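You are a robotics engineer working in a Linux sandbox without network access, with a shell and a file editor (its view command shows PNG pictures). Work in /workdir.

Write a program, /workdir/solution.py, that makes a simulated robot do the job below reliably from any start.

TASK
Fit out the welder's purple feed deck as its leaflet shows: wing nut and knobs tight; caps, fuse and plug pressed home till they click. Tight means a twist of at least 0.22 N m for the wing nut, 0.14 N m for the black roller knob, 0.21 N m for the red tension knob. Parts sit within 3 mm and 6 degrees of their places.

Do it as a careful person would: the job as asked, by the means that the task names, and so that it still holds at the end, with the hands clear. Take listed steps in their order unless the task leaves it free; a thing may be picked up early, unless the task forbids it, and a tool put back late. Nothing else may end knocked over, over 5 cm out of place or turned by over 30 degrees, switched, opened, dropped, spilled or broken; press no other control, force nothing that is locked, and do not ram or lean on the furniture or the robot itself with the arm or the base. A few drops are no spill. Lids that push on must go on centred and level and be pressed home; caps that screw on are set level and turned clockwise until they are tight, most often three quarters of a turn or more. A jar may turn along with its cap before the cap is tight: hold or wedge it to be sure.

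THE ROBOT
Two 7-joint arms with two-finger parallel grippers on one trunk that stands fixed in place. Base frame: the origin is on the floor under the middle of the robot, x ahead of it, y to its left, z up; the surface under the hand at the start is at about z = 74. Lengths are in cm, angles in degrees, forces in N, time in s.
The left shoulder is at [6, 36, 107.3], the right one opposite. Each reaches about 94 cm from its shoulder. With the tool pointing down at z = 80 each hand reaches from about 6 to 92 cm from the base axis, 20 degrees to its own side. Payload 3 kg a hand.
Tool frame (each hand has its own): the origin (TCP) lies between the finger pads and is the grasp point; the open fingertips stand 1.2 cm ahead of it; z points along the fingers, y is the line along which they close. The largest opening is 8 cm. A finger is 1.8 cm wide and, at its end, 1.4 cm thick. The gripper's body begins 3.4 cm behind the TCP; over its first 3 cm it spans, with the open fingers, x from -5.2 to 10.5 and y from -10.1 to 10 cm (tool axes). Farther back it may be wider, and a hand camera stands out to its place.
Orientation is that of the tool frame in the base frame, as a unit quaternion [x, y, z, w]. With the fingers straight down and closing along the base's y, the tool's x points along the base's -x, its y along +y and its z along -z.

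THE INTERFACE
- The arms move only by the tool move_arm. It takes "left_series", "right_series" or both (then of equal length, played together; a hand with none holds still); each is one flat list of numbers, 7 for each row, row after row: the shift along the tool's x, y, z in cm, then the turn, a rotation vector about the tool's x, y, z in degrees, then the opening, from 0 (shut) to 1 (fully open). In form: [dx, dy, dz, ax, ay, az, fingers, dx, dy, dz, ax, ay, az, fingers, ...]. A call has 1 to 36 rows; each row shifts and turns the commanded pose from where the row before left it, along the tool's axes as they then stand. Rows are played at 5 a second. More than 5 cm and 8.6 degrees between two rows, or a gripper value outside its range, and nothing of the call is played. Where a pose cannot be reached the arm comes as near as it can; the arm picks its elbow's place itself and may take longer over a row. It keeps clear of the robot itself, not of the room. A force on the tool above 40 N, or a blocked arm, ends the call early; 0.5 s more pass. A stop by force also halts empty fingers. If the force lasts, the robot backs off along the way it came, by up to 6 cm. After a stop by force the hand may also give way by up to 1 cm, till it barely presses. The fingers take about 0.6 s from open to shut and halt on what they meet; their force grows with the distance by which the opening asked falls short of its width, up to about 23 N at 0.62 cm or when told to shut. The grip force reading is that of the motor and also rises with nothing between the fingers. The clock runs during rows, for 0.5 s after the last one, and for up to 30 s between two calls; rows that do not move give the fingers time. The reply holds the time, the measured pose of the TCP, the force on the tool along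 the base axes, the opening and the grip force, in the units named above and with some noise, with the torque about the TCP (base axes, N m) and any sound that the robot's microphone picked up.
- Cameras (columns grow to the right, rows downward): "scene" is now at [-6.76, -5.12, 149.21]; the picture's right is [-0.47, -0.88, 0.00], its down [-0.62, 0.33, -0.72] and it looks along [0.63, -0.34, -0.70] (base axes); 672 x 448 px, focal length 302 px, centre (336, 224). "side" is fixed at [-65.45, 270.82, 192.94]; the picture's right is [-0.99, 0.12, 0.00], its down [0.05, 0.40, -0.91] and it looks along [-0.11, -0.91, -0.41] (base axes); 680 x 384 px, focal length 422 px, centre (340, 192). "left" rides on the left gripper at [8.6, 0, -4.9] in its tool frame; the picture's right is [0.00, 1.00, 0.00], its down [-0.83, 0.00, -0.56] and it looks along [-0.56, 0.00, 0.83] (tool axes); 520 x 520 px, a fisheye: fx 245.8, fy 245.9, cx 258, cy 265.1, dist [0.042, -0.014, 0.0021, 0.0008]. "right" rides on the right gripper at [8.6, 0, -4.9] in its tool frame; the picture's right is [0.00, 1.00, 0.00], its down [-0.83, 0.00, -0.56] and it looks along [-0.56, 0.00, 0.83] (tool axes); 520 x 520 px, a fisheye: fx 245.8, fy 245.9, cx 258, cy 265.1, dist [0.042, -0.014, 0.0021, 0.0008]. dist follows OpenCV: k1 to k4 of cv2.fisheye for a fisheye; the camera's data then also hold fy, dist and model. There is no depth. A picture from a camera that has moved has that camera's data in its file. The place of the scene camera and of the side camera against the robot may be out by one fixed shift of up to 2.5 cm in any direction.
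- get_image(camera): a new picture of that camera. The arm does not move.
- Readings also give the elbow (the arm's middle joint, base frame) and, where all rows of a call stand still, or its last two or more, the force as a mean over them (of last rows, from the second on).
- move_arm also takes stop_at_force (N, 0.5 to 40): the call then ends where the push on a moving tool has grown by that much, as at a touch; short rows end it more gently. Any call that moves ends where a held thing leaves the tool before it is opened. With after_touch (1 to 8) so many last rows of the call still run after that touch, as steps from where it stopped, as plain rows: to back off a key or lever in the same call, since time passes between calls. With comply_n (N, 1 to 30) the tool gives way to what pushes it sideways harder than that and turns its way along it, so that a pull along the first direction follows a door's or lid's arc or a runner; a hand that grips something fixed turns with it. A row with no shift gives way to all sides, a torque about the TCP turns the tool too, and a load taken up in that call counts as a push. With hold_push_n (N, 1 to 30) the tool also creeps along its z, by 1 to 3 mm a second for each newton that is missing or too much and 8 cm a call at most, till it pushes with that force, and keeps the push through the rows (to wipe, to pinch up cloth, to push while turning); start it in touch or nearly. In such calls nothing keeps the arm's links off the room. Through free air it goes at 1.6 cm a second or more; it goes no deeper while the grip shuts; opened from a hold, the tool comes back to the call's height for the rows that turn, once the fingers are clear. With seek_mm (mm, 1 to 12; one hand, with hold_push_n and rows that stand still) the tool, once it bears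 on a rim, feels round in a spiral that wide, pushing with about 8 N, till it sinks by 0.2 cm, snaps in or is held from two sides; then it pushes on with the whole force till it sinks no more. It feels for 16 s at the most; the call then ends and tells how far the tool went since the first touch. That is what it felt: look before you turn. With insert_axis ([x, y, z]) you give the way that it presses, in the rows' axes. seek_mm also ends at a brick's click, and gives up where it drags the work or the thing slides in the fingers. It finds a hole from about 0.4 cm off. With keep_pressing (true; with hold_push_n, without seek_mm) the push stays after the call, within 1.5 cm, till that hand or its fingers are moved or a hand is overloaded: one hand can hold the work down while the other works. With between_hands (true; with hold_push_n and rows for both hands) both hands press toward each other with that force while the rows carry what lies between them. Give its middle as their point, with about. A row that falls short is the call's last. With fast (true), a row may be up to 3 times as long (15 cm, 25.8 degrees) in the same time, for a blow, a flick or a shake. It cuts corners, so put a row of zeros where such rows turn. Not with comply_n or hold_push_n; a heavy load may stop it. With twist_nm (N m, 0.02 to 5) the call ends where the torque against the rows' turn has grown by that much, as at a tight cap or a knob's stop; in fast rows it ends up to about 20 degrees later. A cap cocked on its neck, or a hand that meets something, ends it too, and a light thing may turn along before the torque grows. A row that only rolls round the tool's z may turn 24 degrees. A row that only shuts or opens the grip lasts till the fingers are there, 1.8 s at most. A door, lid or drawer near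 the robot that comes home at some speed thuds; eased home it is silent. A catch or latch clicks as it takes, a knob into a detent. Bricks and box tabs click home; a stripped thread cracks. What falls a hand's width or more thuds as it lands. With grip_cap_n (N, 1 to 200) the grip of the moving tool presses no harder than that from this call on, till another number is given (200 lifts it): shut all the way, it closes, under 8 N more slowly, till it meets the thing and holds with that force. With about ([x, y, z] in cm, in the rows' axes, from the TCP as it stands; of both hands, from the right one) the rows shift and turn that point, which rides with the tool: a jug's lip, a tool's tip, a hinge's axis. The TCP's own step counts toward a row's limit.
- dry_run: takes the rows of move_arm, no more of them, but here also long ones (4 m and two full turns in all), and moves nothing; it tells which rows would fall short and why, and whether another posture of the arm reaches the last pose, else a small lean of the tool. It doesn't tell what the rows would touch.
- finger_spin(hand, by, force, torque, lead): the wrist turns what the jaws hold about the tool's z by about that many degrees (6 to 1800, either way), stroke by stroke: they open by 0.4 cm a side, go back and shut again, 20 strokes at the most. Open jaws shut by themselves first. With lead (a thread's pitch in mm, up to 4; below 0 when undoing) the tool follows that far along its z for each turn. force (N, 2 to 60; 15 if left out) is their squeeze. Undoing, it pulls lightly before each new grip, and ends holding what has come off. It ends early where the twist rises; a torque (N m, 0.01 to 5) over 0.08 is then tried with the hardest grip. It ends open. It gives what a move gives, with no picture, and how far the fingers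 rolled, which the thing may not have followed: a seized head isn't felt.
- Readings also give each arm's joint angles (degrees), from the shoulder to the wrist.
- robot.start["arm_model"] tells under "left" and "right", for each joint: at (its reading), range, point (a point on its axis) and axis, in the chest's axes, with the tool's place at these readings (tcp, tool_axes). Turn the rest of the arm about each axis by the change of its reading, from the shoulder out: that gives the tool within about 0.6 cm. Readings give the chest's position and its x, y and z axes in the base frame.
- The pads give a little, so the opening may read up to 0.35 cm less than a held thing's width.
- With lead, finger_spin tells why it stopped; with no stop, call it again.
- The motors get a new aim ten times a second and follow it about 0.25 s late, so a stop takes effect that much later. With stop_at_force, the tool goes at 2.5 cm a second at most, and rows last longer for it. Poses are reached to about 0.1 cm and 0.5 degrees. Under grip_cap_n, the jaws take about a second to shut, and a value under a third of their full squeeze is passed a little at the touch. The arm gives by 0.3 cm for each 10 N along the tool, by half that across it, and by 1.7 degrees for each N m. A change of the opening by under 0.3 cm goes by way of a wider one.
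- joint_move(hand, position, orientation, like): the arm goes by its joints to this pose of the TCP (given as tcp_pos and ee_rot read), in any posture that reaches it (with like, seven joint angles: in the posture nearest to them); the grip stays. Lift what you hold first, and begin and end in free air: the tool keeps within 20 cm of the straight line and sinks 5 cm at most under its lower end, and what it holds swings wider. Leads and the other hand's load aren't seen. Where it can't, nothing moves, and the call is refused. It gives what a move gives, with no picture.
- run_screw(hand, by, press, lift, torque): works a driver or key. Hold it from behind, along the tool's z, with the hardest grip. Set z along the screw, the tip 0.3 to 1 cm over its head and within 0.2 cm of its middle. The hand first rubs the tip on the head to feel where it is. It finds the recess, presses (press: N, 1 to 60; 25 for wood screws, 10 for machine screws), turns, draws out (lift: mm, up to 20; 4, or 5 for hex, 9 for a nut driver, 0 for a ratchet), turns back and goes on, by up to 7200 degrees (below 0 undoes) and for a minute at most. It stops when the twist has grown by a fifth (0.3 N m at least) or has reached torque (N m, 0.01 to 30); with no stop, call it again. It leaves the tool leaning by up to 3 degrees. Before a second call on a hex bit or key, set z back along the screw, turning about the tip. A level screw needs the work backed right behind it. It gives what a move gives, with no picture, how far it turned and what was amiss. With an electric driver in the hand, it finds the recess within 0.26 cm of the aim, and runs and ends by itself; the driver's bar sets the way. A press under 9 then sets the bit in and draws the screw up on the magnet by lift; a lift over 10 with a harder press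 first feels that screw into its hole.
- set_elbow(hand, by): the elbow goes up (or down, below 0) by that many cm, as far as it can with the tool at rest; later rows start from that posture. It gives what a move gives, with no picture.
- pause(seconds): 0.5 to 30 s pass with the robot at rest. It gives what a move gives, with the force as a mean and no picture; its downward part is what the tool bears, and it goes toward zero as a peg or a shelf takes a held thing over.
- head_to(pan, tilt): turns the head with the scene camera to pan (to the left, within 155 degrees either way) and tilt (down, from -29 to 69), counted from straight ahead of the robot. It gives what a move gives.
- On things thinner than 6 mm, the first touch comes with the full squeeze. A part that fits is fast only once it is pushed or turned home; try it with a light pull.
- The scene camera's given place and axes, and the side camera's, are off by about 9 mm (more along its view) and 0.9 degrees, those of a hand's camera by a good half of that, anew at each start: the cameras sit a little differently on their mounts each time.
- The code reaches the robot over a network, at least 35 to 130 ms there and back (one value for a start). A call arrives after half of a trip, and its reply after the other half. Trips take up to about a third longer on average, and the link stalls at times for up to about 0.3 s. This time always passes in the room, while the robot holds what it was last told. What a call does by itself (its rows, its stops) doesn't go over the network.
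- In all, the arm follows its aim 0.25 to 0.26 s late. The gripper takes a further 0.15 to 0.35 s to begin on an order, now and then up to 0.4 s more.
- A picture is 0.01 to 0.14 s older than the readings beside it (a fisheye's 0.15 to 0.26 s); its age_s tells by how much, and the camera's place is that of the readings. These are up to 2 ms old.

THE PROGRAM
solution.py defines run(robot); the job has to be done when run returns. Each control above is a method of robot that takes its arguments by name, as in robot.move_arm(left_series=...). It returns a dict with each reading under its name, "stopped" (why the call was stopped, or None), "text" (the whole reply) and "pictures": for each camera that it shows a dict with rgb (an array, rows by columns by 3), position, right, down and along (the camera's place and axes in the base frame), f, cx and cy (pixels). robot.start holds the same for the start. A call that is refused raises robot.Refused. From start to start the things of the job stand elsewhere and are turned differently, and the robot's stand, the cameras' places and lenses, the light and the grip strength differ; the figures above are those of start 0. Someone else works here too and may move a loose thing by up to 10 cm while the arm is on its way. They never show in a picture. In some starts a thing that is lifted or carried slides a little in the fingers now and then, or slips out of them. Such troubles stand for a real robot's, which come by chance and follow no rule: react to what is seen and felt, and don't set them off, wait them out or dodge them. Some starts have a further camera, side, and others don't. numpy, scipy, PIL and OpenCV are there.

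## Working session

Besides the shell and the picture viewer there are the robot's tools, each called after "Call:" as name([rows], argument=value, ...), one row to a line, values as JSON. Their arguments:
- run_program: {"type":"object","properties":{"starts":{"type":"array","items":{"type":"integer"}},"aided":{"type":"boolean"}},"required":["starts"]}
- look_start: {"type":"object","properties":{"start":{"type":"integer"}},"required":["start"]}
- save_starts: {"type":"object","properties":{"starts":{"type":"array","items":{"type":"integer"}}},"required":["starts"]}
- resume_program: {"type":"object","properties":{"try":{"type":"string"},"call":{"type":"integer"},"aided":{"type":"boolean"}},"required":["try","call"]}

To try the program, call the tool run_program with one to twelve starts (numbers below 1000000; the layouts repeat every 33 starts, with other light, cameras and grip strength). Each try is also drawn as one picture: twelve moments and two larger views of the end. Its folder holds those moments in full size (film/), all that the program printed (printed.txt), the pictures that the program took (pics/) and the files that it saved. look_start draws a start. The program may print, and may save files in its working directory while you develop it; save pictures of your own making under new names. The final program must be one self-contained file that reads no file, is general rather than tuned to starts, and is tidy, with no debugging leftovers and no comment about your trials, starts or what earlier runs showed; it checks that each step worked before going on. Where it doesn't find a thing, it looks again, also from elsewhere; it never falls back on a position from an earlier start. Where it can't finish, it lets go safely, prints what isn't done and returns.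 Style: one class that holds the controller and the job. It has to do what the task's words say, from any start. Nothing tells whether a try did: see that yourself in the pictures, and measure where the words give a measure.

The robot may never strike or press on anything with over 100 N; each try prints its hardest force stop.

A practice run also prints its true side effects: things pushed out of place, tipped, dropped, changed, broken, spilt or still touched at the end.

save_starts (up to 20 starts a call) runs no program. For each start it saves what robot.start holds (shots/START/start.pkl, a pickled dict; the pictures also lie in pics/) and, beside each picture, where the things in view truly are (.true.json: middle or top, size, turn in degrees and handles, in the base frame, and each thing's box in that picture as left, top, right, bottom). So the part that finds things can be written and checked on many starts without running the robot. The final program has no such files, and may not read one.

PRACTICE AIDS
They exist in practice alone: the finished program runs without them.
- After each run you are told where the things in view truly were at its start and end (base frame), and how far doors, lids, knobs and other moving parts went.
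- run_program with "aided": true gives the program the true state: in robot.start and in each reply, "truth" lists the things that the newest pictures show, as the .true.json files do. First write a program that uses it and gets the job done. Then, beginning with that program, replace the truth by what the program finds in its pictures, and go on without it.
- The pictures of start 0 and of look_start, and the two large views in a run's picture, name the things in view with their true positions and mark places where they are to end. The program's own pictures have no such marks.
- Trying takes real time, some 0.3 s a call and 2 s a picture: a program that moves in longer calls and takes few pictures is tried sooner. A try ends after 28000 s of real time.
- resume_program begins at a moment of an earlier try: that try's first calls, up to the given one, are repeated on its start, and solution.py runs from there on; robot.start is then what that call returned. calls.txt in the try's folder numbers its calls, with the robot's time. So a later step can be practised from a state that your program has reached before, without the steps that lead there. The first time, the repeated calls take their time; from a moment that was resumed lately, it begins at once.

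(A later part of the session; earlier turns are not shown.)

```bash
cd /workdir && ls && cat build.sh final.sh && wc -l src/*.py && cat exp/flat.py && cat exp/dev.py | head -80
```

```text
__pycache__
ba.py
base0.py
build.sh
cases.py
data
deck.pkl
dev.py
e.py
elbow_all.pkl
endview.py
exp
exp_head.py
fake.py
final.sh
geo.py
keep.sh
kin0.py
lg.sh
lg2.sh
lib.py
mont.py
off.py
offj.py
p.py
pics
rep.py
resume.txt
runs
runs_006_start1.npy
s58.py
shots
show.sh
shp.py
solution.py
src
src_v1
src_v2
src_v3
src_v4
start0
sum51.py
t1.py
t10.py
t11.py
t12.py
t13.py
t14.py
t15.py
t16.py
t17.py
t18.py
t19.py
t2.py
t20.py
t21.py
t22.py
t23.py
t24.py
t25.py
t26.py
t27.py
t28.py
t29.py
t3.py
t30.py
t31.py
t32.py
t33.py
t34.py
t35.py
t36.py
t37.py
t38.py
t39.py
t4.py
t40.py
t41.py
t42.py
t43.py
t44.py
t45.py
t46.py
t47.py
t48.py
t49.py
t5.py
t50.py
t51.py
t52.py
t53.py
t54.py
t55.py
t56.py
t57.py
t58.py
t59.py
t6.py
t60.py
t61.py
t62.py
t63.py
t64.py
t65.py
t66.py
t7.py
t70.py
t71.py
t72.py
t73.py
t74.py
t8.py
t9.py
tab.py
v
#!/bin/bash
# usage: build.sh [extra files...]
cd /workdir; cat src/[1-8]*.py "$@" > solution.py; python3 -m py_compile solution.py
#!/bin/bash
# final.sh [out]: the tidy program without development aids
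cd /workdir; out=${1:-solution.py}
cat src/[1-8]*.py | grep -v '#dev$' | sed -E 's/^    (.*)  #dedent$/\1/; s/ as refusal:  #refused/:/' > $out
cat >> $out <<'EOT'


def run(robot):
    FeedDeckFitter(robot).run()
EOT
python3 -m py_compile $out
   231 src/10_geometry.py
   181 src/20_robot.py
   140 src/30_shapes.py
   205 src/40_vision.py
   186 src/45_finding.py
    36 src/49_class.py
   326 src/50_motion.py
   134 src/55_looking.py
   183 src/57_searching.py
   137 src/60_handling.py
   226 src/65_fitting.py
   194 src/70_mounting.py
   102 src/80_job.py
  2281 total

    def spy(self, hand, name):
        if name == "spool":
            self.look(hand); self.tell(hand, "SPY", self.true(name), self.true_miss(name, self.held_pose(hand)))

    def run(self):
        if "deck" not in self.things:
            self.find_parts(self.persist(self.survey, attempts=3)); self.checkpoint("surveyed")
            self.persist(self.fit, "brake washer"); self.mounted = ["brake washer"]
            hand = self.fetch("spool"); rng = np.random.default_rng(int(abs(self.on_deck()[0, 3]) * 1000))
            s = next(self.seatings(hand, self.held[hand]))
            for _ in range(30):
                x, y = rng.uniform(-24, 8), rng.uniform(-3, 34)
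                g = shift(x - SPINDLE[0], y - SPINDLE[1], 0) @ s["tool"]
                if np.hypot(x - SPINDLE[0], y - SPINDLE[1]) > 6 and any(self.room(hand, shift(z=up) @ g) > 1 and self.go(hand, shift(z=up) @ g) for up in (3, 5, 7.5)): break
            self.last_seen["spool"] = carry(self.held_pose(hand), PARTS["spool"]["middle"]); self.held[hand] = None
            self.set_fingers(hand, 8); self.play(hand, [], rest=5)
            for pose in way_poses(self.aim[hand], self.aim[hand] @ shift(z=-WITHDRAWAL), step=0.3): self.play(hand, [pose], rest=2)
            self.play(hand, [], rest=5)
            self.tell(hand, "TESTDROP spool", x, y); self.checkpoint("flat")
        try: self.persist(self.fit, "spool", attempts=4)
        except Failure as failure: self.note("FAILURE", failure, self.true("spool")); print("FAILED", failure)

    def note(self, *words, view=None, hand=None, level=0):
        if level: return
        import pickle
        if not hasattr(self, "logfile"):
            self.logfile = open("log.txt", "w"); self.shots = []
            np.set_printoptions(precision=2, suppress=True, linewidth=200)
        if view is not None:
            held = self.held[hand] and dict(self.held[hand])
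            self.shots.append(dict(hand=hand, tool=view["tool"], nominal=shift(*-self.offset[hand])@view["nominal"], opening=self.width(hand), time=self.state["time"], held=held,
                                   things={n: t["pose"] for n, t in self.things.items()}, truth=getattr(self.robot, "truth", None) and dict(self.robot.truth)))
            words = ("picture", len(self.shots) - 1, hand, view["tool"][:3, 3], "yaw", split_turn(view["tool"])[1], "tip", np.linalg.norm(split_turn(view["tool"])[0]))
            pickle.dump(dict(shots=self.shots, mount=self.mount, offset=self.offset, balance=self.balance, things={n: t["pose"] for n, t in self.things.items()}), open("log.pkl", "wb"))
        self.logfile.write(f"[{getattr(self.robot, 'count', 0)}] {self.state['time']:.1f} " + " ".join(f"{w:.2f}" if isinstance(w, (float, np.floating)) else str(w) for w in words) + "\n"); self.logfile.flush()

    def checkpoint(self, tag):
        import pickle
        keep = {k: v for k, v in self.__dict__.items() if k not in ("robot", "state", "logfile", "shots")}
        pickle.dump((self.robot.count, keep, self.state, self.robot.truth), open(f"ck_{tag}.pkl".replace(" ", "_"), "wb"))
        self.note("CHECKPOINT", tag)

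    @classmethod
    def resumed(cls, robot, path):
        import pickle
        self = cls.__new__(cls)
        self.robot = Spy(robot)
        self.robot.count, keep, self.state, self.robot.truth = pickle.load(open(path, "rb"))
        self.last_seen = {}; self.laid = {}; self.mounted = []; self.spurned = []; self.heard = []; self.bumps = 0
        self.__dict__.update(keep)
        for t in self.things.values():
            for p in t["solids"]: p["middle"] = p["corners"].mean(0); p["size"] = np.linalg.norm(p["corners"] - p["middle"], axis=1).max() + .2
        return self

    def tell(self, hand, *words):
        s = self.state
        self.note(*words, "| at", (inverse(self.on_deck()) @ self.pose(hand))[:3, 3], "yaw", split_turn(self.pose(hand))[1], "F", self.force(hand), "T", np.array(s[hand + "_ft_torque"]), "w", float(self.width(hand)),
                  float(s[hand + "_finger_force"]), s.get("stopped"), s.get("sound", ""))

    def true(self, name):
        t = self.robot.truth.get({v: k for k, v in NAMES.items()}[name])
        return t and (carry(inverse(self.on_deck()), [*t["centre"][:2], t["foot_top_z"][0]]), t["yaw"], t["tilt"])

    def true_miss(self, name, pose):
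        t = self.robot.truth.get({v: k for k, v in NAMES.items()}[name])
        return t and (np.array(t["centre"]) - carry(pose, PARTS[name]["middle"]), t["tilt"])


NAMES={'brake washer':'brake washer','blue wire spool':'spool','spool washer':'spool washer','spool collar':'collar','drive roller':'drive roller','inlet guide':'inlet guide','outlet guide':'outlet guide','pressure arm':'pressure arm','idler bearing':'idler bearing','wing nut':'wing nut','black roller knob':'black knob','yellow bearing cap':'yellow cap','green pivot cap':'green cap','red tension knob':'red knob','orange fuse':'fuse','polarity plug':'plug'}


def true_pose(t):
    n=NAMES[t['name']]; p=shift(*t['centre'][:2],t['foot_top_z'][0])@turn(z=t['yaw'])
    if n=='spool' and t['tilt']>45: p=shift(*t['centre'])@turn(y=-90)@shift(z=-2.2)
    if n=='pressure arm': p=p@shift(y=.55)
    return p


class Spy:
    def __init__(self, robot):
        self.inner, self.count, self.truth, self.Refused, self.start = robot, 0, {}, robot.Refused, robot.start
        self.keep(robot.start); self.file = open("replies.txt", "w")

    def keep(self, reply):
        for t in reply.get("truth") or []:
            self.truth[t["name"]] = t

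    def __getattr__(self, name):
        def call(**arguments):
            self.count += 1
            reply = getattr(self.inner, name)(**arguments)
            self.keep(reply)
            extra = [l for l in reply["text"].split("\n") if not l.startswith(("left_", "right_", "chest", "head", "time"))]
            hand = arguments.get("hand") or ("left" if "left_series" in arguments else "right")
            extra = [f"J{np.round(reply.get(hand + '_joint angles', [])).astype(int).tolist()}"] + [l for l in extra if "allow a turn" not in l]
            self.file.write(f"[{self.count}] {name} { {k: (len(v) // 7 if 'series' in k else v) for k, v in arguments.items() if k not in ('like', 'orientation', 'position')} } {' '.join(extra)[:400] if name != 'get_image' else ''}\n"); self.file.flush()
            return reply
        return call
```

```bash
cd /workdir && diff -ru src_v4 src | head -300
```

```text
diff -ru src_v4/30_shapes.py src/30_shapes.py
--- src_v4/30_shapes.py	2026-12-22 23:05:03.195612213 +0000
+++ src/30_shapes.py	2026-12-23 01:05:40.407770100 +0000
@@ -47,19 +47,19 @@
     return {"width": width, "length": length, "frame": shift(x, y, z) @ turn(z=yaw) @ turn(x=roll)}
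 
 
-def shape(solids, hue, period):
-    """A thing to look for. Its first solid has the hue; it looks the same after a turn by period (0: round)."""
+def shape(solids, hue, period, tinted=(0,)):
+    """A thing to look for. Its tinted solids have the hue; it looks the same after a turn by period (0: round)."""
     corners = np.vstack([piece["corners"] for piece in solids])
-    return {"solids": solids, "hue": np.array(hue, np.float32), "period": period, "corners": corners,
+    return {"solids": solids, "hue": np.array(hue, np.float32), "tinted": tinted, "period": period, "corners": corners,
             "height": corners[:, 2].max(), "middle": (corners.min(0) + corners.max(0)) / 2,
             "radius": np.hypot(*corners[:, :2].T).max()}
 
 
 def part(solids, hue, period, grips, place, seat, entry, fixing="loose", yaw=0.0, torque=0.0, pitch=0.125, clear=0.0,
-         two_sided=False):
+         two_sided=False, tinted=(0,)):
     """Going onto the deck at place, a part's foot meets the post or socket at the height entry and ends at the height
     seat. One that is screwed on needs the torque, and the fingers pass round it with the opening clear."""
-    return dict(shape(solids, hue, period), grips=grips, seat=shift(*place, seat) @ turn(z=yaw), travel=entry - seat,
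+    return dict(shape(solids, hue, period, tinted), grips=grips, seat=shift(*place, seat) @ turn(z=yaw), travel=entry - seat,
                 fixing=fixing, torque=torque, pitch=pitch, clear=clear, two_sided=two_sided)
 
 
@@ -98,10 +98,10 @@
 # In the order of the leaflet.
 PARTS = {
     "brake washer": part([ring(1.98, 0.4, 0.8)], (0.63, 0.08), 0, [grip(4.0, 0.4)], SPINDLE, 5.8, 12.15, two_sided=True),
-    "spool": part([solid(circle(4.1), 1.8, 2.6, drawn=""), solid(circle(4.2), 0.28, 4.12, drawn="sides"),
+    "spool": part([solid(circle(4.2), 0.28, 4.12, drawn="sides"),
                    ring(4.95, 0.28, 0.85, spacing=0.3), ring(4.95, 4.4, 0.85, low=4.12, spacing=0.3),
                    *(ring(radius, 4.41, 0.85, low=-0.01, drawn="top foot", spacing=0.3) for radius in (4.0, 2.0))],
-                  (0.45, 0.42), 0, [grip(4.4, 2.2, x=3.2, roll=90)], SPINDLE, 6.2, 12.15),
+                  (-0.31, -0.53), 0, [grip(4.4, 2.2, x=3.2, roll=90)], SPINDLE, 6.2, 12.15, tinted=(1, 2)),
     "spool washer": part([ring(1.78, 0.38, 0.8)], GREY, 0, [grip(3.6, 0.4)], SPINDLE, 10.6, 12.15, two_sided=True),
     "collar": part([ring(1.2, 1.36, 0.8)], GREY, 0, [grip(2.4, 1.05)], SPINDLE, 11.0, 12.15, two_sided=True),
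     "wing nut": part([ring(0.83, 1.14, 0.44, low=0.27, drawn="top sides"), solid(circle(1.08), 0, 0.27, drawn="top"),
diff -ru src_v4/45_finding.py src/45_finding.py
--- src_v4/45_finding.py	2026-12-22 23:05:03.195825376 +0000
+++ src/45_finding.py	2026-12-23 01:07:47.410351950 +0000
@@ -69,7 +69,8 @@
     seen = np.nan_to_num(known_mean(chart_slice(chart, carry(rest, spec["middle"])[2], spec["hue"]), 0))
     period = spec["period"] if tilt_of(rest) % 179 < 1 else 360
     poses = [turn(z=yaw) @ rest for yaw in np.arange(0, period or 1, 10 if spec["radius"] > 4 else 15)]
-    maps = np.array([cv2.filter2D(np.float32(seen), -1, footprint(spec["solids"], pose)) for pose in poses])
+    solids = spec["solids"][min(spec["tinted"]):]
+    maps = np.array([cv2.filter2D(np.float32(seen), -1, footprint(solids, pose)) for pose in poses])
     best, places = maps.max(0), []
     peaks = (best == ndimage.maximum_filter(best, 9)) & (best > 0.1)
     peaks[4::6, 4::6] |= everywhere
@@ -113,8 +114,8 @@
 def hue_share(spec, pose, views, covers):
     """How much of the part's place in the pictures has its hue."""
     found = [np.zeros(1)]
-    for view in views:
-        colours, seen = unwarp(view, inner_points(spec["solids"][0], pose), covers)
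+    for view, index in itertools.product(views, spec["tinted"]):
+        colours, seen = unwarp(view, inner_points(spec["solids"][index], pose), covers)
         found.append(likeness(log_colours(colours[seen])[:, 1:] - view["balance"][0], spec["hue"]))
     return np.concatenate(found).mean()
 
diff -ru src_v4/57_searching.py src/57_searching.py
--- src_v4/57_searching.py	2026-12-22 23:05:03.195841273 +0000
+++ src/57_searching.py	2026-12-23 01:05:40.408985232 +0000
@@ -7,7 +7,7 @@
         if "cradle" in self.things:
             floors += [(piece, self.things["cradle"]["pose"]) for piece in CRADLE[:2]]
         if "spool" in self.mounted:
-            floors.append((PARTS["spool"]["solids"][3], self.on_deck() @ PARTS["spool"]["seat"]))
+            floors.append((PARTS["spool"]["solids"][2], self.on_deck() @ PARTS["spool"]["seat"]))
         centre = shift(*centre[:2], TABLE) @ turn(z=yaw_of(self.on_deck()))
         return make_chart(views, centre, length, width, floors, self.covers(centre[:3, 3], reach=length))
 
diff -ru src_v4/60_handling.py src/60_handling.py
--- src_v4/60_handling.py	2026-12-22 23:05:03.195761688 +0000
+++ src/60_handling.py	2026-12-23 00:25:59.444974032 +0000
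@@ -21,7 +21,7 @@
             slope = np.degrees(np.arcsin(np.clip(frame[2, 1], -1, 1)))
             if abs(slope) > 25 or name == "spool" and frame[2, 0] < 0.85:
                 continue
-            middle, deep = frame[:3, 3], frame[2, 3] - 0.7
+            middle, deep, brim = frame[:3, 3], frame[2, 3] - 0.7, min(frame[2, 3] + 0.1, self.things[name]["high"][2] - 0.55)
             levelled = turn_at(middle, *slope * unit(np.cross(UP, frame[:3, 1]))) @ pose
             for tips, flip, lean, aside, skew, roll in itertools.product(
                     {deep, max(deep, floor)}, (-90, 90), leans, asides, skews if hold["length"] else (0,), rolls):
@@ -31,7 +31,7 @@
                 tool = shift(*middle) @ turn(z=yaw + skew) @ turn(x=roll) @ within
                 span = hold["width"] * np.cos(askew) + hold["length"] * np.sin(askew) + 2.0 * np.sin(aslope + np.radians(abs(slope)))
                 raised = bool(roll) * max(0.0, floor - tips + (span / 2 + 1.7) * np.sin(aslope))
-                if roll and tips + raised + hold["width"] / 2 * np.sin(aslope) > self.things[name]["high"][2] - 0.55:
+                if roll and tips + raised + hold["width"] / 2 * np.sin(aslope) > brim:
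                     continue
                 options.setdefault((*np.round(tool[:3].ravel(), 2), rank), {
                     "name": name, "tool": shift(z=raised) @ tool,
diff -ru src_v4/65_fitting.py src/65_fitting.py
--- src_v4/65_fitting.py	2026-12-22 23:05:03.195673551 +0000
+++ src/65_fitting.py	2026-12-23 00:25:59.445674457 +0000
@@ -86,7 +86,7 @@
         if share < 0.45:
             far, merit = max((self.seen_in_hand(hand, view, [0.4, 0.05, 0.4, 0.5, 2, 1], slid)
                               for slid in np.arange(0, 0.7 + 0.4 * PARTS[name]["radius"], 0.6)), key=lambda fit: fit[1])
-            if merit > share + 0.25 and gap(far, held["seen"])[0] > 0.75:
+            if merit > share + 0.25 and gap(far, held["seen"])[0] > 0.62:
                 self.note("FAR SLIDE", far[:3, 3] - held["seen"][:3, 3], merit, self.true_miss(name, view["tool"] @ far))  #dev
                 seen = far
         slid, turned = gap(seen, held["seen"])
```

```bash
cd /workdir && cat src/10_geometry.py src/20_robot.py src/30_shapes.py
```

```text
import itertools
import re

import cv2
import numpy as np
from scipy import ndimage
from scipy.spatial import ConvexHull
from scipy.spatial.transform import Rotation

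# Lengths are in cm, angles in degrees, forces in N. A pose is a 4 x 4 matrix.

UP = np.array([0.0, 0.0, 1.0])


def unit(v):
    v = np.asarray(v, float)
    return v / np.maximum(np.linalg.norm(v, axis=-1, keepdims=True), 1e-12)


def shift(x=0.0, y=0.0, z=0.0):
    pose = np.eye(4)
    pose[:3, 3] = x, y, z
    return pose


def turn(x=0.0, y=0.0, z=0.0):
    """Pose that turns by a rotation vector."""
    pose = np.eye(4)
    pose[:3, :3] = cv2.Rodrigues(np.radians([float(x), float(y), float(z)]))[0]
    return pose


def nudge(six):
    return shift(*six[:3]) @ turn(*six[3:])


def turn_at(point, x=0.0, y=0.0, z=0.0):
    return shift(*point) @ turn(x, y, z) @ shift(*-np.asarray(point))


def inverse(pose):
    out = np.eye(4)
    out[:3, :3] = pose[:3, :3].T
    out[:3, 3] = -pose[:3, :3].T @ pose[:3, 3]
    return out


def carry(pose, points):
    return np.asarray(points, float) @ pose[:3, :3].T + pose[:3, 3]


def rotation_vector(pose):
    return Rotation.from_matrix(pose[:3, :3]).as_rotvec(degrees=True)


def blend(a, b, share):
    """Pose on the straight way from a to b."""
    pose = a @ turn(*(share * rotation_vector(inverse(a) @ b)))
    pose[:3, 3] += share * (b[:3, 3] - a[:3, 3])
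    return pose


def gap(a, b):
    """Distance and angle between two poses."""
    return np.linalg.norm(a[:3, 3] - b[:3, 3]), np.linalg.norm(rotation_vector(inverse(a) @ b))


def yaw_of(pose):
    return np.degrees(np.arctan2(pose[1, 0], pose[0, 0]))


def tilt_of(pose):
    return np.degrees(np.arccos(np.clip(pose[2, 2], -1, 1)))


def wrap(angle, period=360.0):
    return (angle + period / 2) % period - period / 2


# ---- Fisheye camera. A view holds a picture, its lens and the camera's pose. ----

def lens_factor(lens, theta):
    k, square = lens["dist"], theta * theta
    return 1 + square * (k[0] + square * (k[1] + square * (k[2] + square * k[3])))


def project(lens, camera, points):
    q = carry(inverse(camera), points)
    radius = np.maximum(np.hypot(q[..., 0], q[..., 1]), 1e-9)
    theta = np.arctan2(radius, q[..., 2])
    scale = theta * lens_factor(lens, np.minimum(theta, 1.6)) / radius
    return q[..., :2] * scale[..., None] * lens["focal"] + lens["centre"]


def rays(lens, camera, pixels):
    flat = (np.asarray(pixels, float) - lens["centre"]) / lens["focal"]
    radius = np.maximum(np.linalg.norm(flat, axis=-1), 1e-9)
    theta = radius
    for _ in range(6):
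        theta = radius / lens_factor(lens, theta)
    local = np.concatenate([flat * (np.sin(theta) / radius)[..., None], np.cos(theta)[..., None]], -1)
    return local @ camera[:3, :3].T


def sample(image, pixels):
    """Interpolated values of an image at an array of pixel places."""
    flat = np.asarray(pixels, np.float32).reshape(-1, 2)
    padded = np.zeros((len(flat) // 256 + 1, 256, 2), np.float32)
    padded.reshape(-1, 2)[:len(flat)] = flat
    values = cv2.remap(image, padded, None, cv2.INTER_LINEAR)
    return values.reshape(-1, *image.shape[2:])[:len(flat)].reshape(*np.shape(pixels)[:-1], *image.shape[2:])


# ---- Shapes. A thing is a list of solids: convex outlines drawn up along their own z. ----

def circle(radius, x=0.0, y=0.0):
    angles = np.arange(24) * np.pi / 12
    return np.c_[x + radius * np.cos(angles), y + radius * np.sin(angles)]


def rectangle(length, width, x=0.0, y=0.0):
    return np.array([[1, 1], [-1, 1], [-1, -1], [1, -1]]) * [length / 2, width / 2] + [x, y]


def is_round(outline):
    return len(outline) == 24


def side_planes(outline):
    along = unit(np.roll(outline, -1, 0) - outline)
    normals = np.c_[along[:, 1], -along[:, 0], np.zeros(len(outline))]
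    return normals, (normals[:, :2] * outline).sum(1)


def line_samples(a, b, spacing):
    a, b = np.asarray(a, float), np.asarray(b, float)
    count = max(1, int(np.linalg.norm(b - a) / spacing))
    shares = (np.arange(count)[:, None] + 0.75) / (count + 0.5)
    return np.c_[a + shares * (b - a), np.tile(unit(b - a), (count, 1))]


def loop_samples(outline, z, spacing):
    if is_round(outline):
        centre = outline.mean(0)
        radius = np.linalg.norm(outline[0] - centre)
        angles = np.linspace(0, 2 * np.pi, max(12, int(2 * np.pi * radius / spacing)), endpoint=False)
        cos, sin = np.cos(angles), np.sin(angles)
        return np.c_[centre[0] + radius * cos, centre[1] + radius * sin, 0 * cos + z, -sin, cos, 0 * cos]
    return np.vstack([line_samples([*a, z], [*b, z], spacing) for a, b in zip(outline, np.roll(outline, -1, 0))])


def solid(outline, low, high, holes=(), frame=np.eye(4), drawn="top foot sides", spacing=0.15):
    """A prism with through holes; drawn names the edges that a picture shows."""
    outline = np.asarray(outline, float)
    edges = [np.zeros((0, 6))]
    if "top" in drawn:
        edges += [loop_samples(loop, high, spacing) for loop in (outline, *holes)]
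    if "foot" in drawn:
        edges.append(loop_samples(outline, low, spacing))
    if "sides" in drawn and not is_round(outline):
        edges += [line_samples([*corner, low], [*corner, high], spacing) for corner in outline]
    edges = np.vstack(edges)
    normals, offsets = side_planes(outline)
    corners = np.vstack([np.c_[outline, np.full(len(outline), z)] for z in (low, high)])
    return {"outline": outline, "low": low, "high": high, "frame": frame, "back": inverse(frame), "spacing": spacing,
            "planes": (np.vstack([normals, UP, -UP]), np.r_[offsets, high, -low]),
            "holes": [side_planes(hole) for hole in holes], "corners": carry(frame, corners),
            "middle": carry(frame, corners.mean(0)), "size": np.linalg.norm(corners - corners.mean(0), axis=1).max() + 0.2,
            "flanks": "sides" in drawn and is_round(outline),
            "edges": np.c_[carry(frame, edges[:, :3]), edges[:, 3:] @ frame[:3, :3].T]}


def crossing(planes, eye, directions, margin):
    """Where rays from the eye enter and leave a convex region, in lengths of their directions."""
    normals, offsets = planes
    rate = directions @ normals.T
    reach = (offsets + margin - normals @ eye) / np.where(np.abs(rate) < 1e-9, 1e-9, rate)
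    return np.where(rate <= -1e-9, reach, -np.inf).max(1), np.where(rate > -1e-9, reach, np.inf).min(1)


def hidden(solids, pose, eye, points, margin=-0.015):
    """Which points the thing at this pose hides from the eye."""
    result = np.zeros(len(points), bool)
    back = inverse(pose)
    eye, directions = carry(back, eye), (points - eye) @ pose[:3, :3]
    squares = np.einsum("ij,ij->i", directions, directions)
    for piece in solids:
        toward = piece["middle"] - eye
        outside = toward @ toward - piece["size"] ** 2
        near = np.flatnonzero(directions @ toward > np.sqrt(outside * squares) if outside > 0 else ~result)
        if len(near):
            origin, local = carry(piece["back"], eye), directions[near] @ piece["frame"][:3, :3]
            enter, leave = crossing(piece["planes"], origin, local, margin)
            enter, leave = np.maximum(enter, 0), np.minimum(leave, 1)
            blocked = enter < leave
            for hole in piece["holes"]:
                hole_in, hole_out = crossing(hole, origin, local, -margin)
                blocked &= ~((hole_in <= enter) & (hole_out >= leave))
            result[near] |= blocked
    return result


def visible_edges(solids, pose, eye):
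    """Points and tangents, in the thing's own frame, of the edges that the eye sees."""
    local_eye = carry(inverse(pose), eye)
    edges = [piece["edges"] for piece in solids]
    for piece in solids:
        if piece["flanks"]:
            centre = piece["outline"].mean(0)
            radius = np.linalg.norm(piece["outline"][0] - centre)
            toward = carry(piece["back"], local_eye)[:2] - centre
            if np.linalg.norm(toward) > 1.05 * radius:
                spread = np.arccos(radius / np.linalg.norm(toward))
                for angle in np.arctan2(toward[1], toward[0]) + np.array([spread, -spread]):
                    foot = centre + radius * np.array([np.cos(angle), np.sin(angle)])
                    ends = carry(piece["frame"], [[*foot, piece["low"]], [*foot, piece["high"]]])
                    edges.append(line_samples(*ends, piece["spacing"]))
    edges = np.vstack(edges)
    return edges[~hidden(solids, np.eye(4), local_eye, edges[:, :3])]


def clearance(solids, pose, points):
    """Distance of each point from the thing; negative inside it, a little short near corners."""
    back = inverse(pose)
    nearest = np.full(len(points), np.inf)
    for piece in solids:
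        normals, offsets = piece["planes"]
        out = carry(piece["back"] @ back, points) @ normals.T - offsets
        side, ends = out[:, :-2].max(1), out[:, -2:].max(1)
        nearest = np.minimum(nearest, np.where((side > 0) & (ends > 0), np.hypot(side, ends), np.maximum(side, ends)))
    return nearest


# ---- The robot's body, as points that each keep a distance from other things. ----

HANDS = ("right", "left")
SIDE = {"left": 1.0, "right": -1.0}
OTHER = {"left": "right", "right": "left"}
PARKING = {"left": [(35, 42, 108), (42, 36, 108)], "right": [(35, -37, 112), (40, -30, 112)]}
FINGERS_DOWN = np.diag([-1.0, 1.0, -1.0, 1.0])
FULL_OPENING = 8.0
FINGERTIP = 1.2
CAMERA = np.array([8.6, 0.0, -4.9])
HOVER = 4.0
LIFT = 3.0
WITHDRAWAL = 4.2
REACH = 81.0
STROKE = 180
ARM_MARGIN = 2.5
ASTRAY = "it did not go as planned"
EASY_JOINTS = np.array([[-130, -95, -110, 30, -105, 10, -360], [130, 95, 110, 160, 105, 175, 360]])

# Ever wider choices of grasp: the step of yaw round a round part, the leans, the shifts aside, the skews and the rolls.
GRASP_RANGES = ((15, range(-50, 31, 10), (0, 0.5, -0.5), (0,), (0,)),
                (7.5, range(-55, 36, 5), (0, 0.4, -0.4, 0.7, -0.7), range(-40, 41, 10), (0,)),
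                (15, range(-45, 31, 15), (0, 0.5, -0.5), range(-40, 41, 20), (-30, -22, -15, 15, 22, 30)))

# The leans and rolls with which the fingertips may push a part, the slightest first.
SLANTS = sorted(itertools.product((0, 15, -15, 30, -30, -36, -42), (0, 12, -12, 24, -24)), key=lambda slant: np.hypot(*slant))


def tool_pose(position, yaw=0.0, lean=0.0):
    """Tool looking along the yaw, fingers down; a lean swings the fingertips forward."""
    return shift(*position) @ turn(z=yaw) @ turn(y=-lean) @ FINGERS_DOWN


def facing(point, seen_at, yaw=0.0, lean=0.0):
    """Tool pose in which the point has the tool coordinates seen_at."""
    return tool_pose(point, yaw, lean) @ shift(*-np.asarray(seen_at, float))


def split_turn(pose):
    """A tool's orientation as a tip about a level axis after a yaw."""
    down = -pose[:3, 2]
    axis = np.cross(UP, down)
    tip = unit(axis) * np.degrees(np.arctan2(np.linalg.norm(axis), down[2]))
    return tip, yaw_of(turn(*-tip) @ pose @ FINGERS_DOWN)


def grid(xs, ys, zs, keep):
    return np.array([[x, y, z, keep] for x in xs for y in ys for z in zs], float)


def finger_points():
    """One finger; y counts outward from the face of its pad."""
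    rings = []
    for z in np.r_[1.2, 0.8, 0.35, -0.1, -0.5, -1.05, -1.6, -2.2, -2.8]:
        slant = np.clip((-0.5 - z) / 1.7, 0, 1)
        ring = grid(np.linspace(-1, 1, 5) * (0.9 + 0.15 * slant),
                    np.linspace(0.9 * slant, 1.4 + 1.2 * slant, 4), [z], 0.05 + 0.1 * slant)
        rim = np.ones((5, 4), bool)
        rim[1:-1, 1:-1] = z == 1.2
        rings.append(ring[rim.ravel()])
    return np.vstack(rings)


FINGER = finger_points()
PALM = np.vstack([
    grid([-1.9, -0.65, 0.65, 1.9], np.linspace(-9.4, 9.4, 19), [-3.6], 0.25),
    grid([-1.9, 1.9], np.linspace(-9.7, 9.7, 13), [-4.8, -6.5, -9.0], 0.5),
    grid([-5.3], np.linspace(-2.2, 2.2, 5), [-4.85, -6.0, -7.2], 0.15),
    grid([-3.6], [-2.0, 0.0, 2.0], [-4.2], 0.35),
    grid([9.6], [-1.3, 0.0, 1.3], [-5.0], 0.12),
    grid([7.3], [-1.2, 0.0, 1.2], [-5.5], 0.4),
    grid([10.4], [-1.2, 0.0, 1.2], [-6.5], 0.3),
    grid([5.0, 8.8], [0.0], [-7.7], 1.4),
    grid([0.0], [0.0], [-12.5, -16.0, -20.0, -23.5], 5.4),
    grid([0.0], [-7.5, 7.5], [-12.0], 3.0)])

# Balls round the links: the joint that moves it last, the joint it lies at, its offset with the arm
# stretched upright (forward, toward the other arm, up), and its radius.
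ARM_BALLS = (
    (1, 1, (0, 0, 12), 7.5), (2, 2, (0, 0, -10), 7.5), (2, 2, (2, 0, -2), 7.5),
    (2, 3, (0, 6, 0), 8.0), (3, 3, (0, -6, 0), 8.0), (3, 3, (-8, 0, 9), 7.6), (4, 4, (0, 0, -22), 6.8),
    (4, 4, (0, 6, -14), 5.5), (4, 4, (0, 8, -7), 5.2), (4, 4, (0, 8, 0), 6.0), (5, 5, (0, 0, 0), 6.6))

HAND_BALLS = np.vstack([grid([0.0], [-7.0, 0.0, 7.0], [-6.0, -18.0], 7.0), [[9.0, 0.0, -6.0, 4.0], [0.0, 0.0, 0.0, 8.0]]])

GRIPPER_SOLIDS = [solid(rectangle(4.6, 21.0), -10.0, -3.2, drawn="")]
FINGER_SOLIDS = [solid(rectangle(1.9, 1.55, y=0.68), -0.55, 1.25, drawn=""),
                 solid([[-0.5, 0.4], [-0.5, 1.5], [-2.2, 2.75], [-3.4, 2.75], [-3.4, 0.7], [-2.1, 0.7]],
                       -1.1, 1.1, frame=turn(y=-90), drawn="")]


def placed(pose, points):
    return np.c_[carry(pose, points[:, :3]), points[:, 3]]


def hand_points(opening):
    finger = FINGER + [0, opening / 2, 0, 0]
    return np.vstack([finger, finger * [1, -1, 1, 1], PALM])


def read_chain(model, chest, side):
    """An arm's joints with all readings at zero, in the base frame."""
    chain = {"axes": unit(np.array(model["axis"]) @ chest[:3, :3].T), "points": carry(chest, model["point"]),
             "range": np.array(model["range"], float), "tool": chest @ shift(*model["tcp"])}
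    chain["tool"][:3, :3] = Rotation.from_matrix(chest[:3, :3] @ np.array(model["tool_axes"]).T).as_matrix()
    _, chain["points"], chain["axes"], chain["tool"] = forward(chain, -np.array(model["at"]))
    chain["links"] = np.array([ball[0] for ball in ARM_BALLS])
    chain["balls"] = np.array([[*(chain["points"][at] + np.multiply(offset, [1, -side, 1])), 1.0]
                               for _, at, offset, _ in ARM_BALLS])
    return chain


def forward(chain, joints):
    """The links' displacements, the joints' points and axes, and the tool's pose."""
    steps = np.tile(np.eye(4), (7, 1, 1))
    steps[:, :3, :3] = Rotation.from_rotvec(chain["axes"] * np.radians(joints)[:, None]).as_matrix()
    steps[:, :3, 3] = chain["points"] - np.einsum("nij,nj->ni", steps[:, :3, :3], chain["points"])
    for index in range(1, 7):
        steps[index] = steps[index - 1] @ steps[index]
    points = np.einsum("nij,nj->ni", steps[:, :3, :3], chain["points"]) + steps[:, :3, 3]
    return steps, points, np.einsum("nij,nj->ni", steps[:, :3, :3], chain["axes"]), steps[6] @ chain["tool"]


def wrist_reach(chain, pose):
    """Where the wrist lies from the shoulder when the tool has this pose."""
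    return pose[:3, 3] - 20 * pose[:3, 2] - chain["points"][0]


def too_far(chain, pose):
    return np.linalg.norm(wrist_reach(chain, pose)) > REACH


def bearing_of(chain, pose):
    reach = wrist_reach(chain, pose)
    return np.degrees(np.arctan2(reach[1], reach[0]))


def arm_points(chain, joints):
    centres = np.einsum("nij,nj->ni", forward(chain, joints)[0][chain["links"]], chain["balls"])
    return np.c_[centres[:, :3], [ball[3] for ball in ARM_BALLS]]


def strain(joints):
    """By how many degrees a posture lies outside those in which the arm follows its rows without swinging its elbow."""
    return max(0.0, (EASY_JOINTS[0] - joints).max(), (joints - EASY_JOINTS[1]).max())


def solve_joints(chain, joints, goal, swivel=None, rounds=8):
    """Joint angles for a tool pose, by the least change or with the elbow swung left by swivel; or None."""
    joints = np.array(joints, float)
    for _ in range(rounds):
        _, points, axes, tool = forward(chain, joints)
        error = np.r_[(goal[:3, 3] - tool[:3, 3]) / 50, cv2.Rodrigues(goal[:3, :3] @ tool[:3, :3].T)[0].ravel()]
        jacobian = np.vstack([np.cross(axes, tool[:3, 3] - points).T / 50, axes.T])
        if swivel is not None:
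            line, upper = points[4] - points[0], points[3] - points[0]
            share = upper @ line / (line @ line)
            left = unit(np.cross(UP, line))
            elbow_rate = np.cross(axes, points[3] - points) @ left * (np.arange(7) < 3)
            wrist_rate = np.cross(axes, points[4] - points) @ left * (np.arange(7) < 4)
            wanted = np.linalg.norm(upper - share * line) * np.sin(np.radians(swivel))
            error = np.r_[error, (wanted - upper @ left) / 400]
            jacobian = np.vstack([jacobian, (elbow_rate - share * wrist_rate) / 400])
        if np.abs(error).max() < 5e-4:
            low, high = chain["range"].T
            return joints if ((joints > low + 4) & (joints < high - 4)).all() and joints[3] > 30 else None
        step = np.degrees(jacobian.T @ np.linalg.solve(jacobian @ jacobian.T + 1e-5 * np.eye(len(error)), error))
        joints += step * min(1.0, 25 / np.abs(step).max())
        joints[3] = max(joints[3], 28.0)
    return None


def way_poses(start, goal, laps=0, step=4.0, angle=7.5):
    """Poses from start (left out) to goal; laps adds whole turns to the change of yaw."""
    (tip_a, yaw_a), (tip_b, yaw_b) = split_turn(start), split_turn(goal)
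    swing = wrap(yaw_b - yaw_a) + 360 * laps
    count = int(max(gap(start, goal)[0] / step, (abs(swing) + np.linalg.norm(tip_b - tip_a)) / angle)) + 1
    return [shift(*(start[:3, 3] + share * (goal[:3, 3] - start[:3, 3]))) @ turn(*(tip_a + share * (tip_b - tip_a)))
            @ turn(z=yaw_a + share * swing) @ FINGERS_DOWN for share in np.arange(1, count + 1) / count]


# ---- The things of the job. Each frame has its origin under the thing's middle, z up. ----

TABLE = 74.0
DECK_TOP = 4.0
TABLE_FRONT = -36.5
SPINDLE, PIVOT, STUD, SHAFT = (0.5, 8.2), (2.8, -2.5), (2.8, -12.5), (-1.2, -7.5)
INLET, OUTLET, FUSE, PLUG = (0.3, -3.6), (0.3, -11.4), (-6.4, -3.8), (-6.4, -10.4)

DECK = [
    solid(rectangle(16.4, 28.4), 0, DECK_TOP, drawn="top", spacing=0.6),
    solid(rectangle(16.8, 28.8), 0, DECK_TOP - 0.3, drawn=""),
    solid(rectangle(8.2, 13.2, 0.5, -7.4), DECK_TOP, 5.2, spacing=0.35,
          holes=[rectangle(1.36, 2.06, *INLET), rectangle(1.36, 2.06, *OUTLET)]),
    solid(rectangle(3.0, 11.4, -6.4, -7.5), DECK_TOP, 5.4, spacing=0.35,
          holes=[rectangle(1.26, 1.66, *FUSE), circle(0.21, -6.4, -9.45), circle(0.21, -6.4, -11.35)]),
    solid(circle(1.5, *SPINDLE), DECK_TOP, 5.8, spacing=0.3),
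    solid(circle(0.73, *SPINDLE), 5.8, 12.15, drawn="sides", spacing=0.3),
    solid(circle(0.4, *SPINDLE), 12.15, 13.15, drawn="top sides"),
    solid(circle(0.5, *PIVOT), 5.2, 7.0, drawn="top sides"),
    solid(circle(0.4, *STUD), 5.2, 6.9, drawn="top sides"),
    solid(circle(0.9, *SHAFT), 5.2, 5.95, drawn="top sides"),
    solid(rectangle(1.0, 1.0, *SHAFT), 5.95, 7.05, drawn="top sides"),
    solid(circle(0.28, *SHAFT), 7.05, 7.8, drawn="top sides"),
    *(solid(circle(0.27, x, y), DECK_TOP - 0.1, DECK_TOP + 0.02, drawn="top")
      for x in (-7.4, 7.4) for y in (-13.4, 0.0, 13.4))]

CRADLE = [
    solid(rectangle(12.4, 15.5), 0, 0.6, drawn="top", spacing=0.4),
    solid(rectangle(1.8, 13.5, -3.4, 0.0), 0.6, 1.3, spacing=0.4),
    *(solid(rectangle(6.0, 0.8, 2.9, y), 0.6, 1.4, drawn="") for y in (-3.7, 2.9)),
    *(solid(circle(0.3, x, y), 0.55, 0.65, drawn="top") for x in (-5.4, 5.4) for y in (-6.95, 6.95))]


def ring(radius, height, bore, low=0.0, **options):
    return solid(circle(radius), low, height, [circle(bore)], **options)


def mouth(radius):
    """The rim of a bore in a part's underside."""
    return solid(circle(radius), 0.0, 0.01, drawn="foot")


def grip(width, z, yaw=0.0, x=0.0, y=0.0, roll=0.0, length=0.0):
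    """A place to pinch a part. The fingers close along the y of its frame; length is that of flat faces."""
    return {"width": width, "length": length, "frame": shift(x, y, z) @ turn(z=yaw) @ turn(x=roll)}


def shape(solids, hue, period, tinted=(0,)):
    """A thing to look for. Its tinted solids have the hue; it looks the same after a turn by period (0: round)."""
    corners = np.vstack([piece["corners"] for piece in solids])
    return {"solids": solids, "hue": np.array(hue, np.float32), "tinted": tinted, "period": period, "corners": corners,
            "height": corners[:, 2].max(), "middle": (corners.min(0) + corners.max(0)) / 2,
            "radius": np.hypot(*corners[:, :2].T).max()}


def part(solids, hue, period, grips, place, seat, entry, fixing="loose", yaw=0.0, torque=0.0, pitch=0.125, clear=0.0,
         two_sided=False, tinted=(0,)):
    """Going onto the deck at place, a part's foot meets the post or socket at the height entry and ends at the height
    seat. One that is screwed on needs the torque, and the fingers pass round it with the opening clear."""
    return dict(shape(solids, hue, period, tinted), grips=grips, seat=shift(*place, seat) @ turn(z=yaw), travel=entry - seat,
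                fixing=fixing, torque=torque, pitch=pitch, clear=clear, two_sided=two_sided)


def resting_poses(spec):
    """The poses in which a part can lie on a level surface, its middle over the origin; the upright one first."""
    weights = [cv2.contourArea(np.float32(piece["outline"])) * (piece["high"] - piece["low"]) for piece in spec["solids"]]
    centre = np.average([piece["middle"] for piece in spec["solids"]], 0, weights)
    faces, poses = ConvexHull(spec["corners"]).equations, {}
    for *normal, offset in sorted(faces, key=lambda face: (round(face[2], 2), -face[0])):
        depth = -np.dot(normal, centre) - offset
        steady = normal[2] < -0.99 or depth < -3.1 * (faces @ [*centre, 1]).max()
        if steady and (faces @ [*(centre + depth * np.array(normal)), 1]).max() < 1e-3:
            slope, bearing = np.degrees([np.arccos(-normal[2]), np.arctan2(normal[1], normal[0])])
            bearing *= 1 < slope < 179 and spec["period"] > 0
            pose = turn(y=slope) @ turn(z=-bearing)
            key = (round((min(slope, 180 - slope) if spec["two_sided"] else slope) / 10),
                   round(abs(wrap(bearing, spec["period"] or 1)) / 45))
            poses.setdefault(key, shift(*-carry(pose, spec["middle"])[:2], -carry(pose, spec["corners"])[:, 2].min()) @ pose)
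    return list(poses.values())


def off_upright(spec, pose):
    """By how many degrees a part is from standing as it has to be taken; the spool on its rim."""
    if spec is PARTS["spool"]:
        return abs(tilt_of(pose) - 90)
    return min(tilt_of(pose), 180 - tilt_of(pose)) if spec["two_sided"] else tilt_of(pose)


WING = [[0.75, 0.2], [1.46, 0.48], [2.28, 1.58], [2.1, 2.36], [1.41, 2.34], [0.75, 1.16]]
GUIDE = [solid(rectangle(2.0, 1.3), 0, 3.3), solid(circle(0.3), -1.68, 1.68, frame=shift(z=2.68) @ turn(y=90))]
GUIDE_GRIPS = [grip(1.3, 2.7, length=2.4), grip(2.0, 1.3, 90), grip(3.36, 2.68, 90)]
PIN = (1.6, -7.5)

GREY = (0.01, -0.01)

# In the order of the leaflet.
PARTS = {
    "brake washer": part([ring(1.98, 0.4, 0.8)], (0.63, 0.08), 0, [grip(4.0, 0.4)], SPINDLE, 5.8, 12.15, two_sided=True),
    "spool": part([solid(circle(4.2), 0.28, 4.12, drawn="sides"),
                   ring(4.95, 0.28, 0.85, spacing=0.3), ring(4.95, 4.4, 0.85, low=4.12, spacing=0.3),
                   *(ring(radius, 4.41, 0.85, low=-0.01, drawn="top foot", spacing=0.3) for radius in (4.0, 2.0))],
                  (-0.31, -0.53), 0, [grip(4.4, 2.2, x=3.2, roll=90)], SPINDLE, 6.2, 12.15, tinted=(1, 2)),
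    "spool washer": part([ring(1.78, 0.38, 0.8)], GREY, 0, [grip(3.6, 0.4)], SPINDLE, 10.6, 12.15, two_sided=True),
    "collar": part([ring(1.2, 1.36, 0.8)], GREY, 0, [grip(2.4, 1.05)], SPINDLE, 11.0, 12.15, two_sided=True),
    "wing nut": part([ring(0.83, 1.14, 0.44, low=0.27, drawn="top sides"), solid(circle(1.08), 0, 0.27, drawn="top"),
                      *(solid(WING, -0.24, 0.24, frame=turn(z=angle) @ turn(x=90)) for angle in (0, 180))],
                     GREY, 180, [grip(1.66, 1.27), grip(4.5, 1.7, 90)], SPINDLE, 12.4, 13.15, "screw", torque=0.22, clear=5.6),
    "drive roller": part([solid(circle(1.5), 0, 1.18, [rectangle(1.07, 1.07)])], GREY, 90,
                         [grip(3.0, 0.85, yaw) for yaw in range(0, 90, 15)], SHAFT, 6.0, 7.05, two_sided=True),
    "black knob": part([ring(1.27, 1.8, 0.32, low=0.55), solid(circle(0.7), 0, 0.55), mouth(0.32)], GREY, 0,
                       [grip(2.6, 1.15)], SHAFT, 7.2, 7.8, "screw", torque=0.14, pitch=0.1),
    "inlet guide": part(GUIDE, (0.03, 0.03), 180, GUIDE_GRIPS, INLET, 4.0, 5.2, yaw=90),
    "outlet guide": part(GUIDE, (0.28, 0.7), 180, GUIDE_GRIPS, OUTLET, 4.0, 5.2, yaw=90),
    "pressure arm": part([solid(rectangle(12.2, 2.0), 0, 1.0, [circle(0.54, -5.0), circle(0.44, 5.0)], spacing=0.25),
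                          solid(rectangle(2.38, 1.12, 0, -1.54), 0, 1.0),
                          solid(circle(0.4, 0, -1.2), 1.0, 2.65, drawn="top sides")], GREY, 360,
                         [grip(0.8, 1.85, 90, y=-1.2), grip(3.1, 0.8, y=-0.55, length=2.0),
                          *(grip(2.0, 0.8, x=x, length=2.0) for x in (-3.0, 3.0)),
                          *(grip(0.8, 1.85, yaw, y=-1.2) for yaw in range(-75, 76, 15))], (2.8, -7.5), 5.2, 7.0, yaw=-90),
    "idler bearing": part([ring(1.2, 0.79, 0.43), ring(0.99, 0.8, 0.64, low=0.78, drawn="top")], GREY, 0,
                          [grip(2.4, 0.8)], PIN, 6.2, 7.9, two_sided=True),
    "green cap": part([solid(circle(0.85), 0, 1.28), mouth(0.53)], (-0.5, 0.47), 0,
                      [grip(1.7, 0.95)], PIVOT, 6.25, 7.0, "click"),
    "yellow cap": part([solid(circle(0.7), 0, 1.28), mouth(0.43)], (0.21, 1.05), 0,
                       [grip(1.4, 0.95)], PIN, 7.05, 7.9, "click"),
    "red knob": part([ring(1.37, 2.6, 0.43, low=0.5), solid(circle(0.8), 0, 0.5), mouth(0.43)], (0.97, 0.11), 0,
                     [grip(2.8, 2.0)], STUD, 6.2, 6.9, "screw", torque=0.21),
    "fuse": part([solid(rectangle(1.6, 1.2), 0, 1.6, drawn=""), solid(rectangle(1.6, 1.2), 0, 2.7),
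                  solid(rectangle(1.2, 0.8), 2.7, 2.71, drawn="top")], (0.62, 0.92), 180,
                 [grip(1.2, 2.2, length=1.6), grip(1.6, 2.2, 90, length=1.2)], FUSE, 4.0, 5.4, "click", yaw=90),
    "plug": part([solid(rectangle(3.16, 1.33), 1.3, 3.54),
                  *(solid(circle(0.17, x), 0, 1.3, drawn="foot sides") for x in (-0.95, 0.95))], (-0.67, 0.0), 180,
                 [grip(1.4, 2.6, length=3.2), grip(3.2, 2.6, 90)], PLUG, 4.25, 5.55, "click", yaw=90)}

LEAFLET = [solid(rectangle(32.2, 42.2, 16.1), -0.4, 0, frame=shift(z=0.5) @ turn(y=-57), drawn="top", spacing=1.0),
           solid([[0, 0], [20, 0], [17.5, 27]], -21.1, 21.1, frame=turn(x=90), drawn="")]
WALL = [solid(rectangle(20, 300, 10), -TABLE, 150, drawn="")]
HOLDER = shape([solid(rectangle(2.8, 4.8), 0, 1.5, [circle(0.26, 0, y) for y in (-0.95, 0.95)])], (0.19, 0.29), 180)
```

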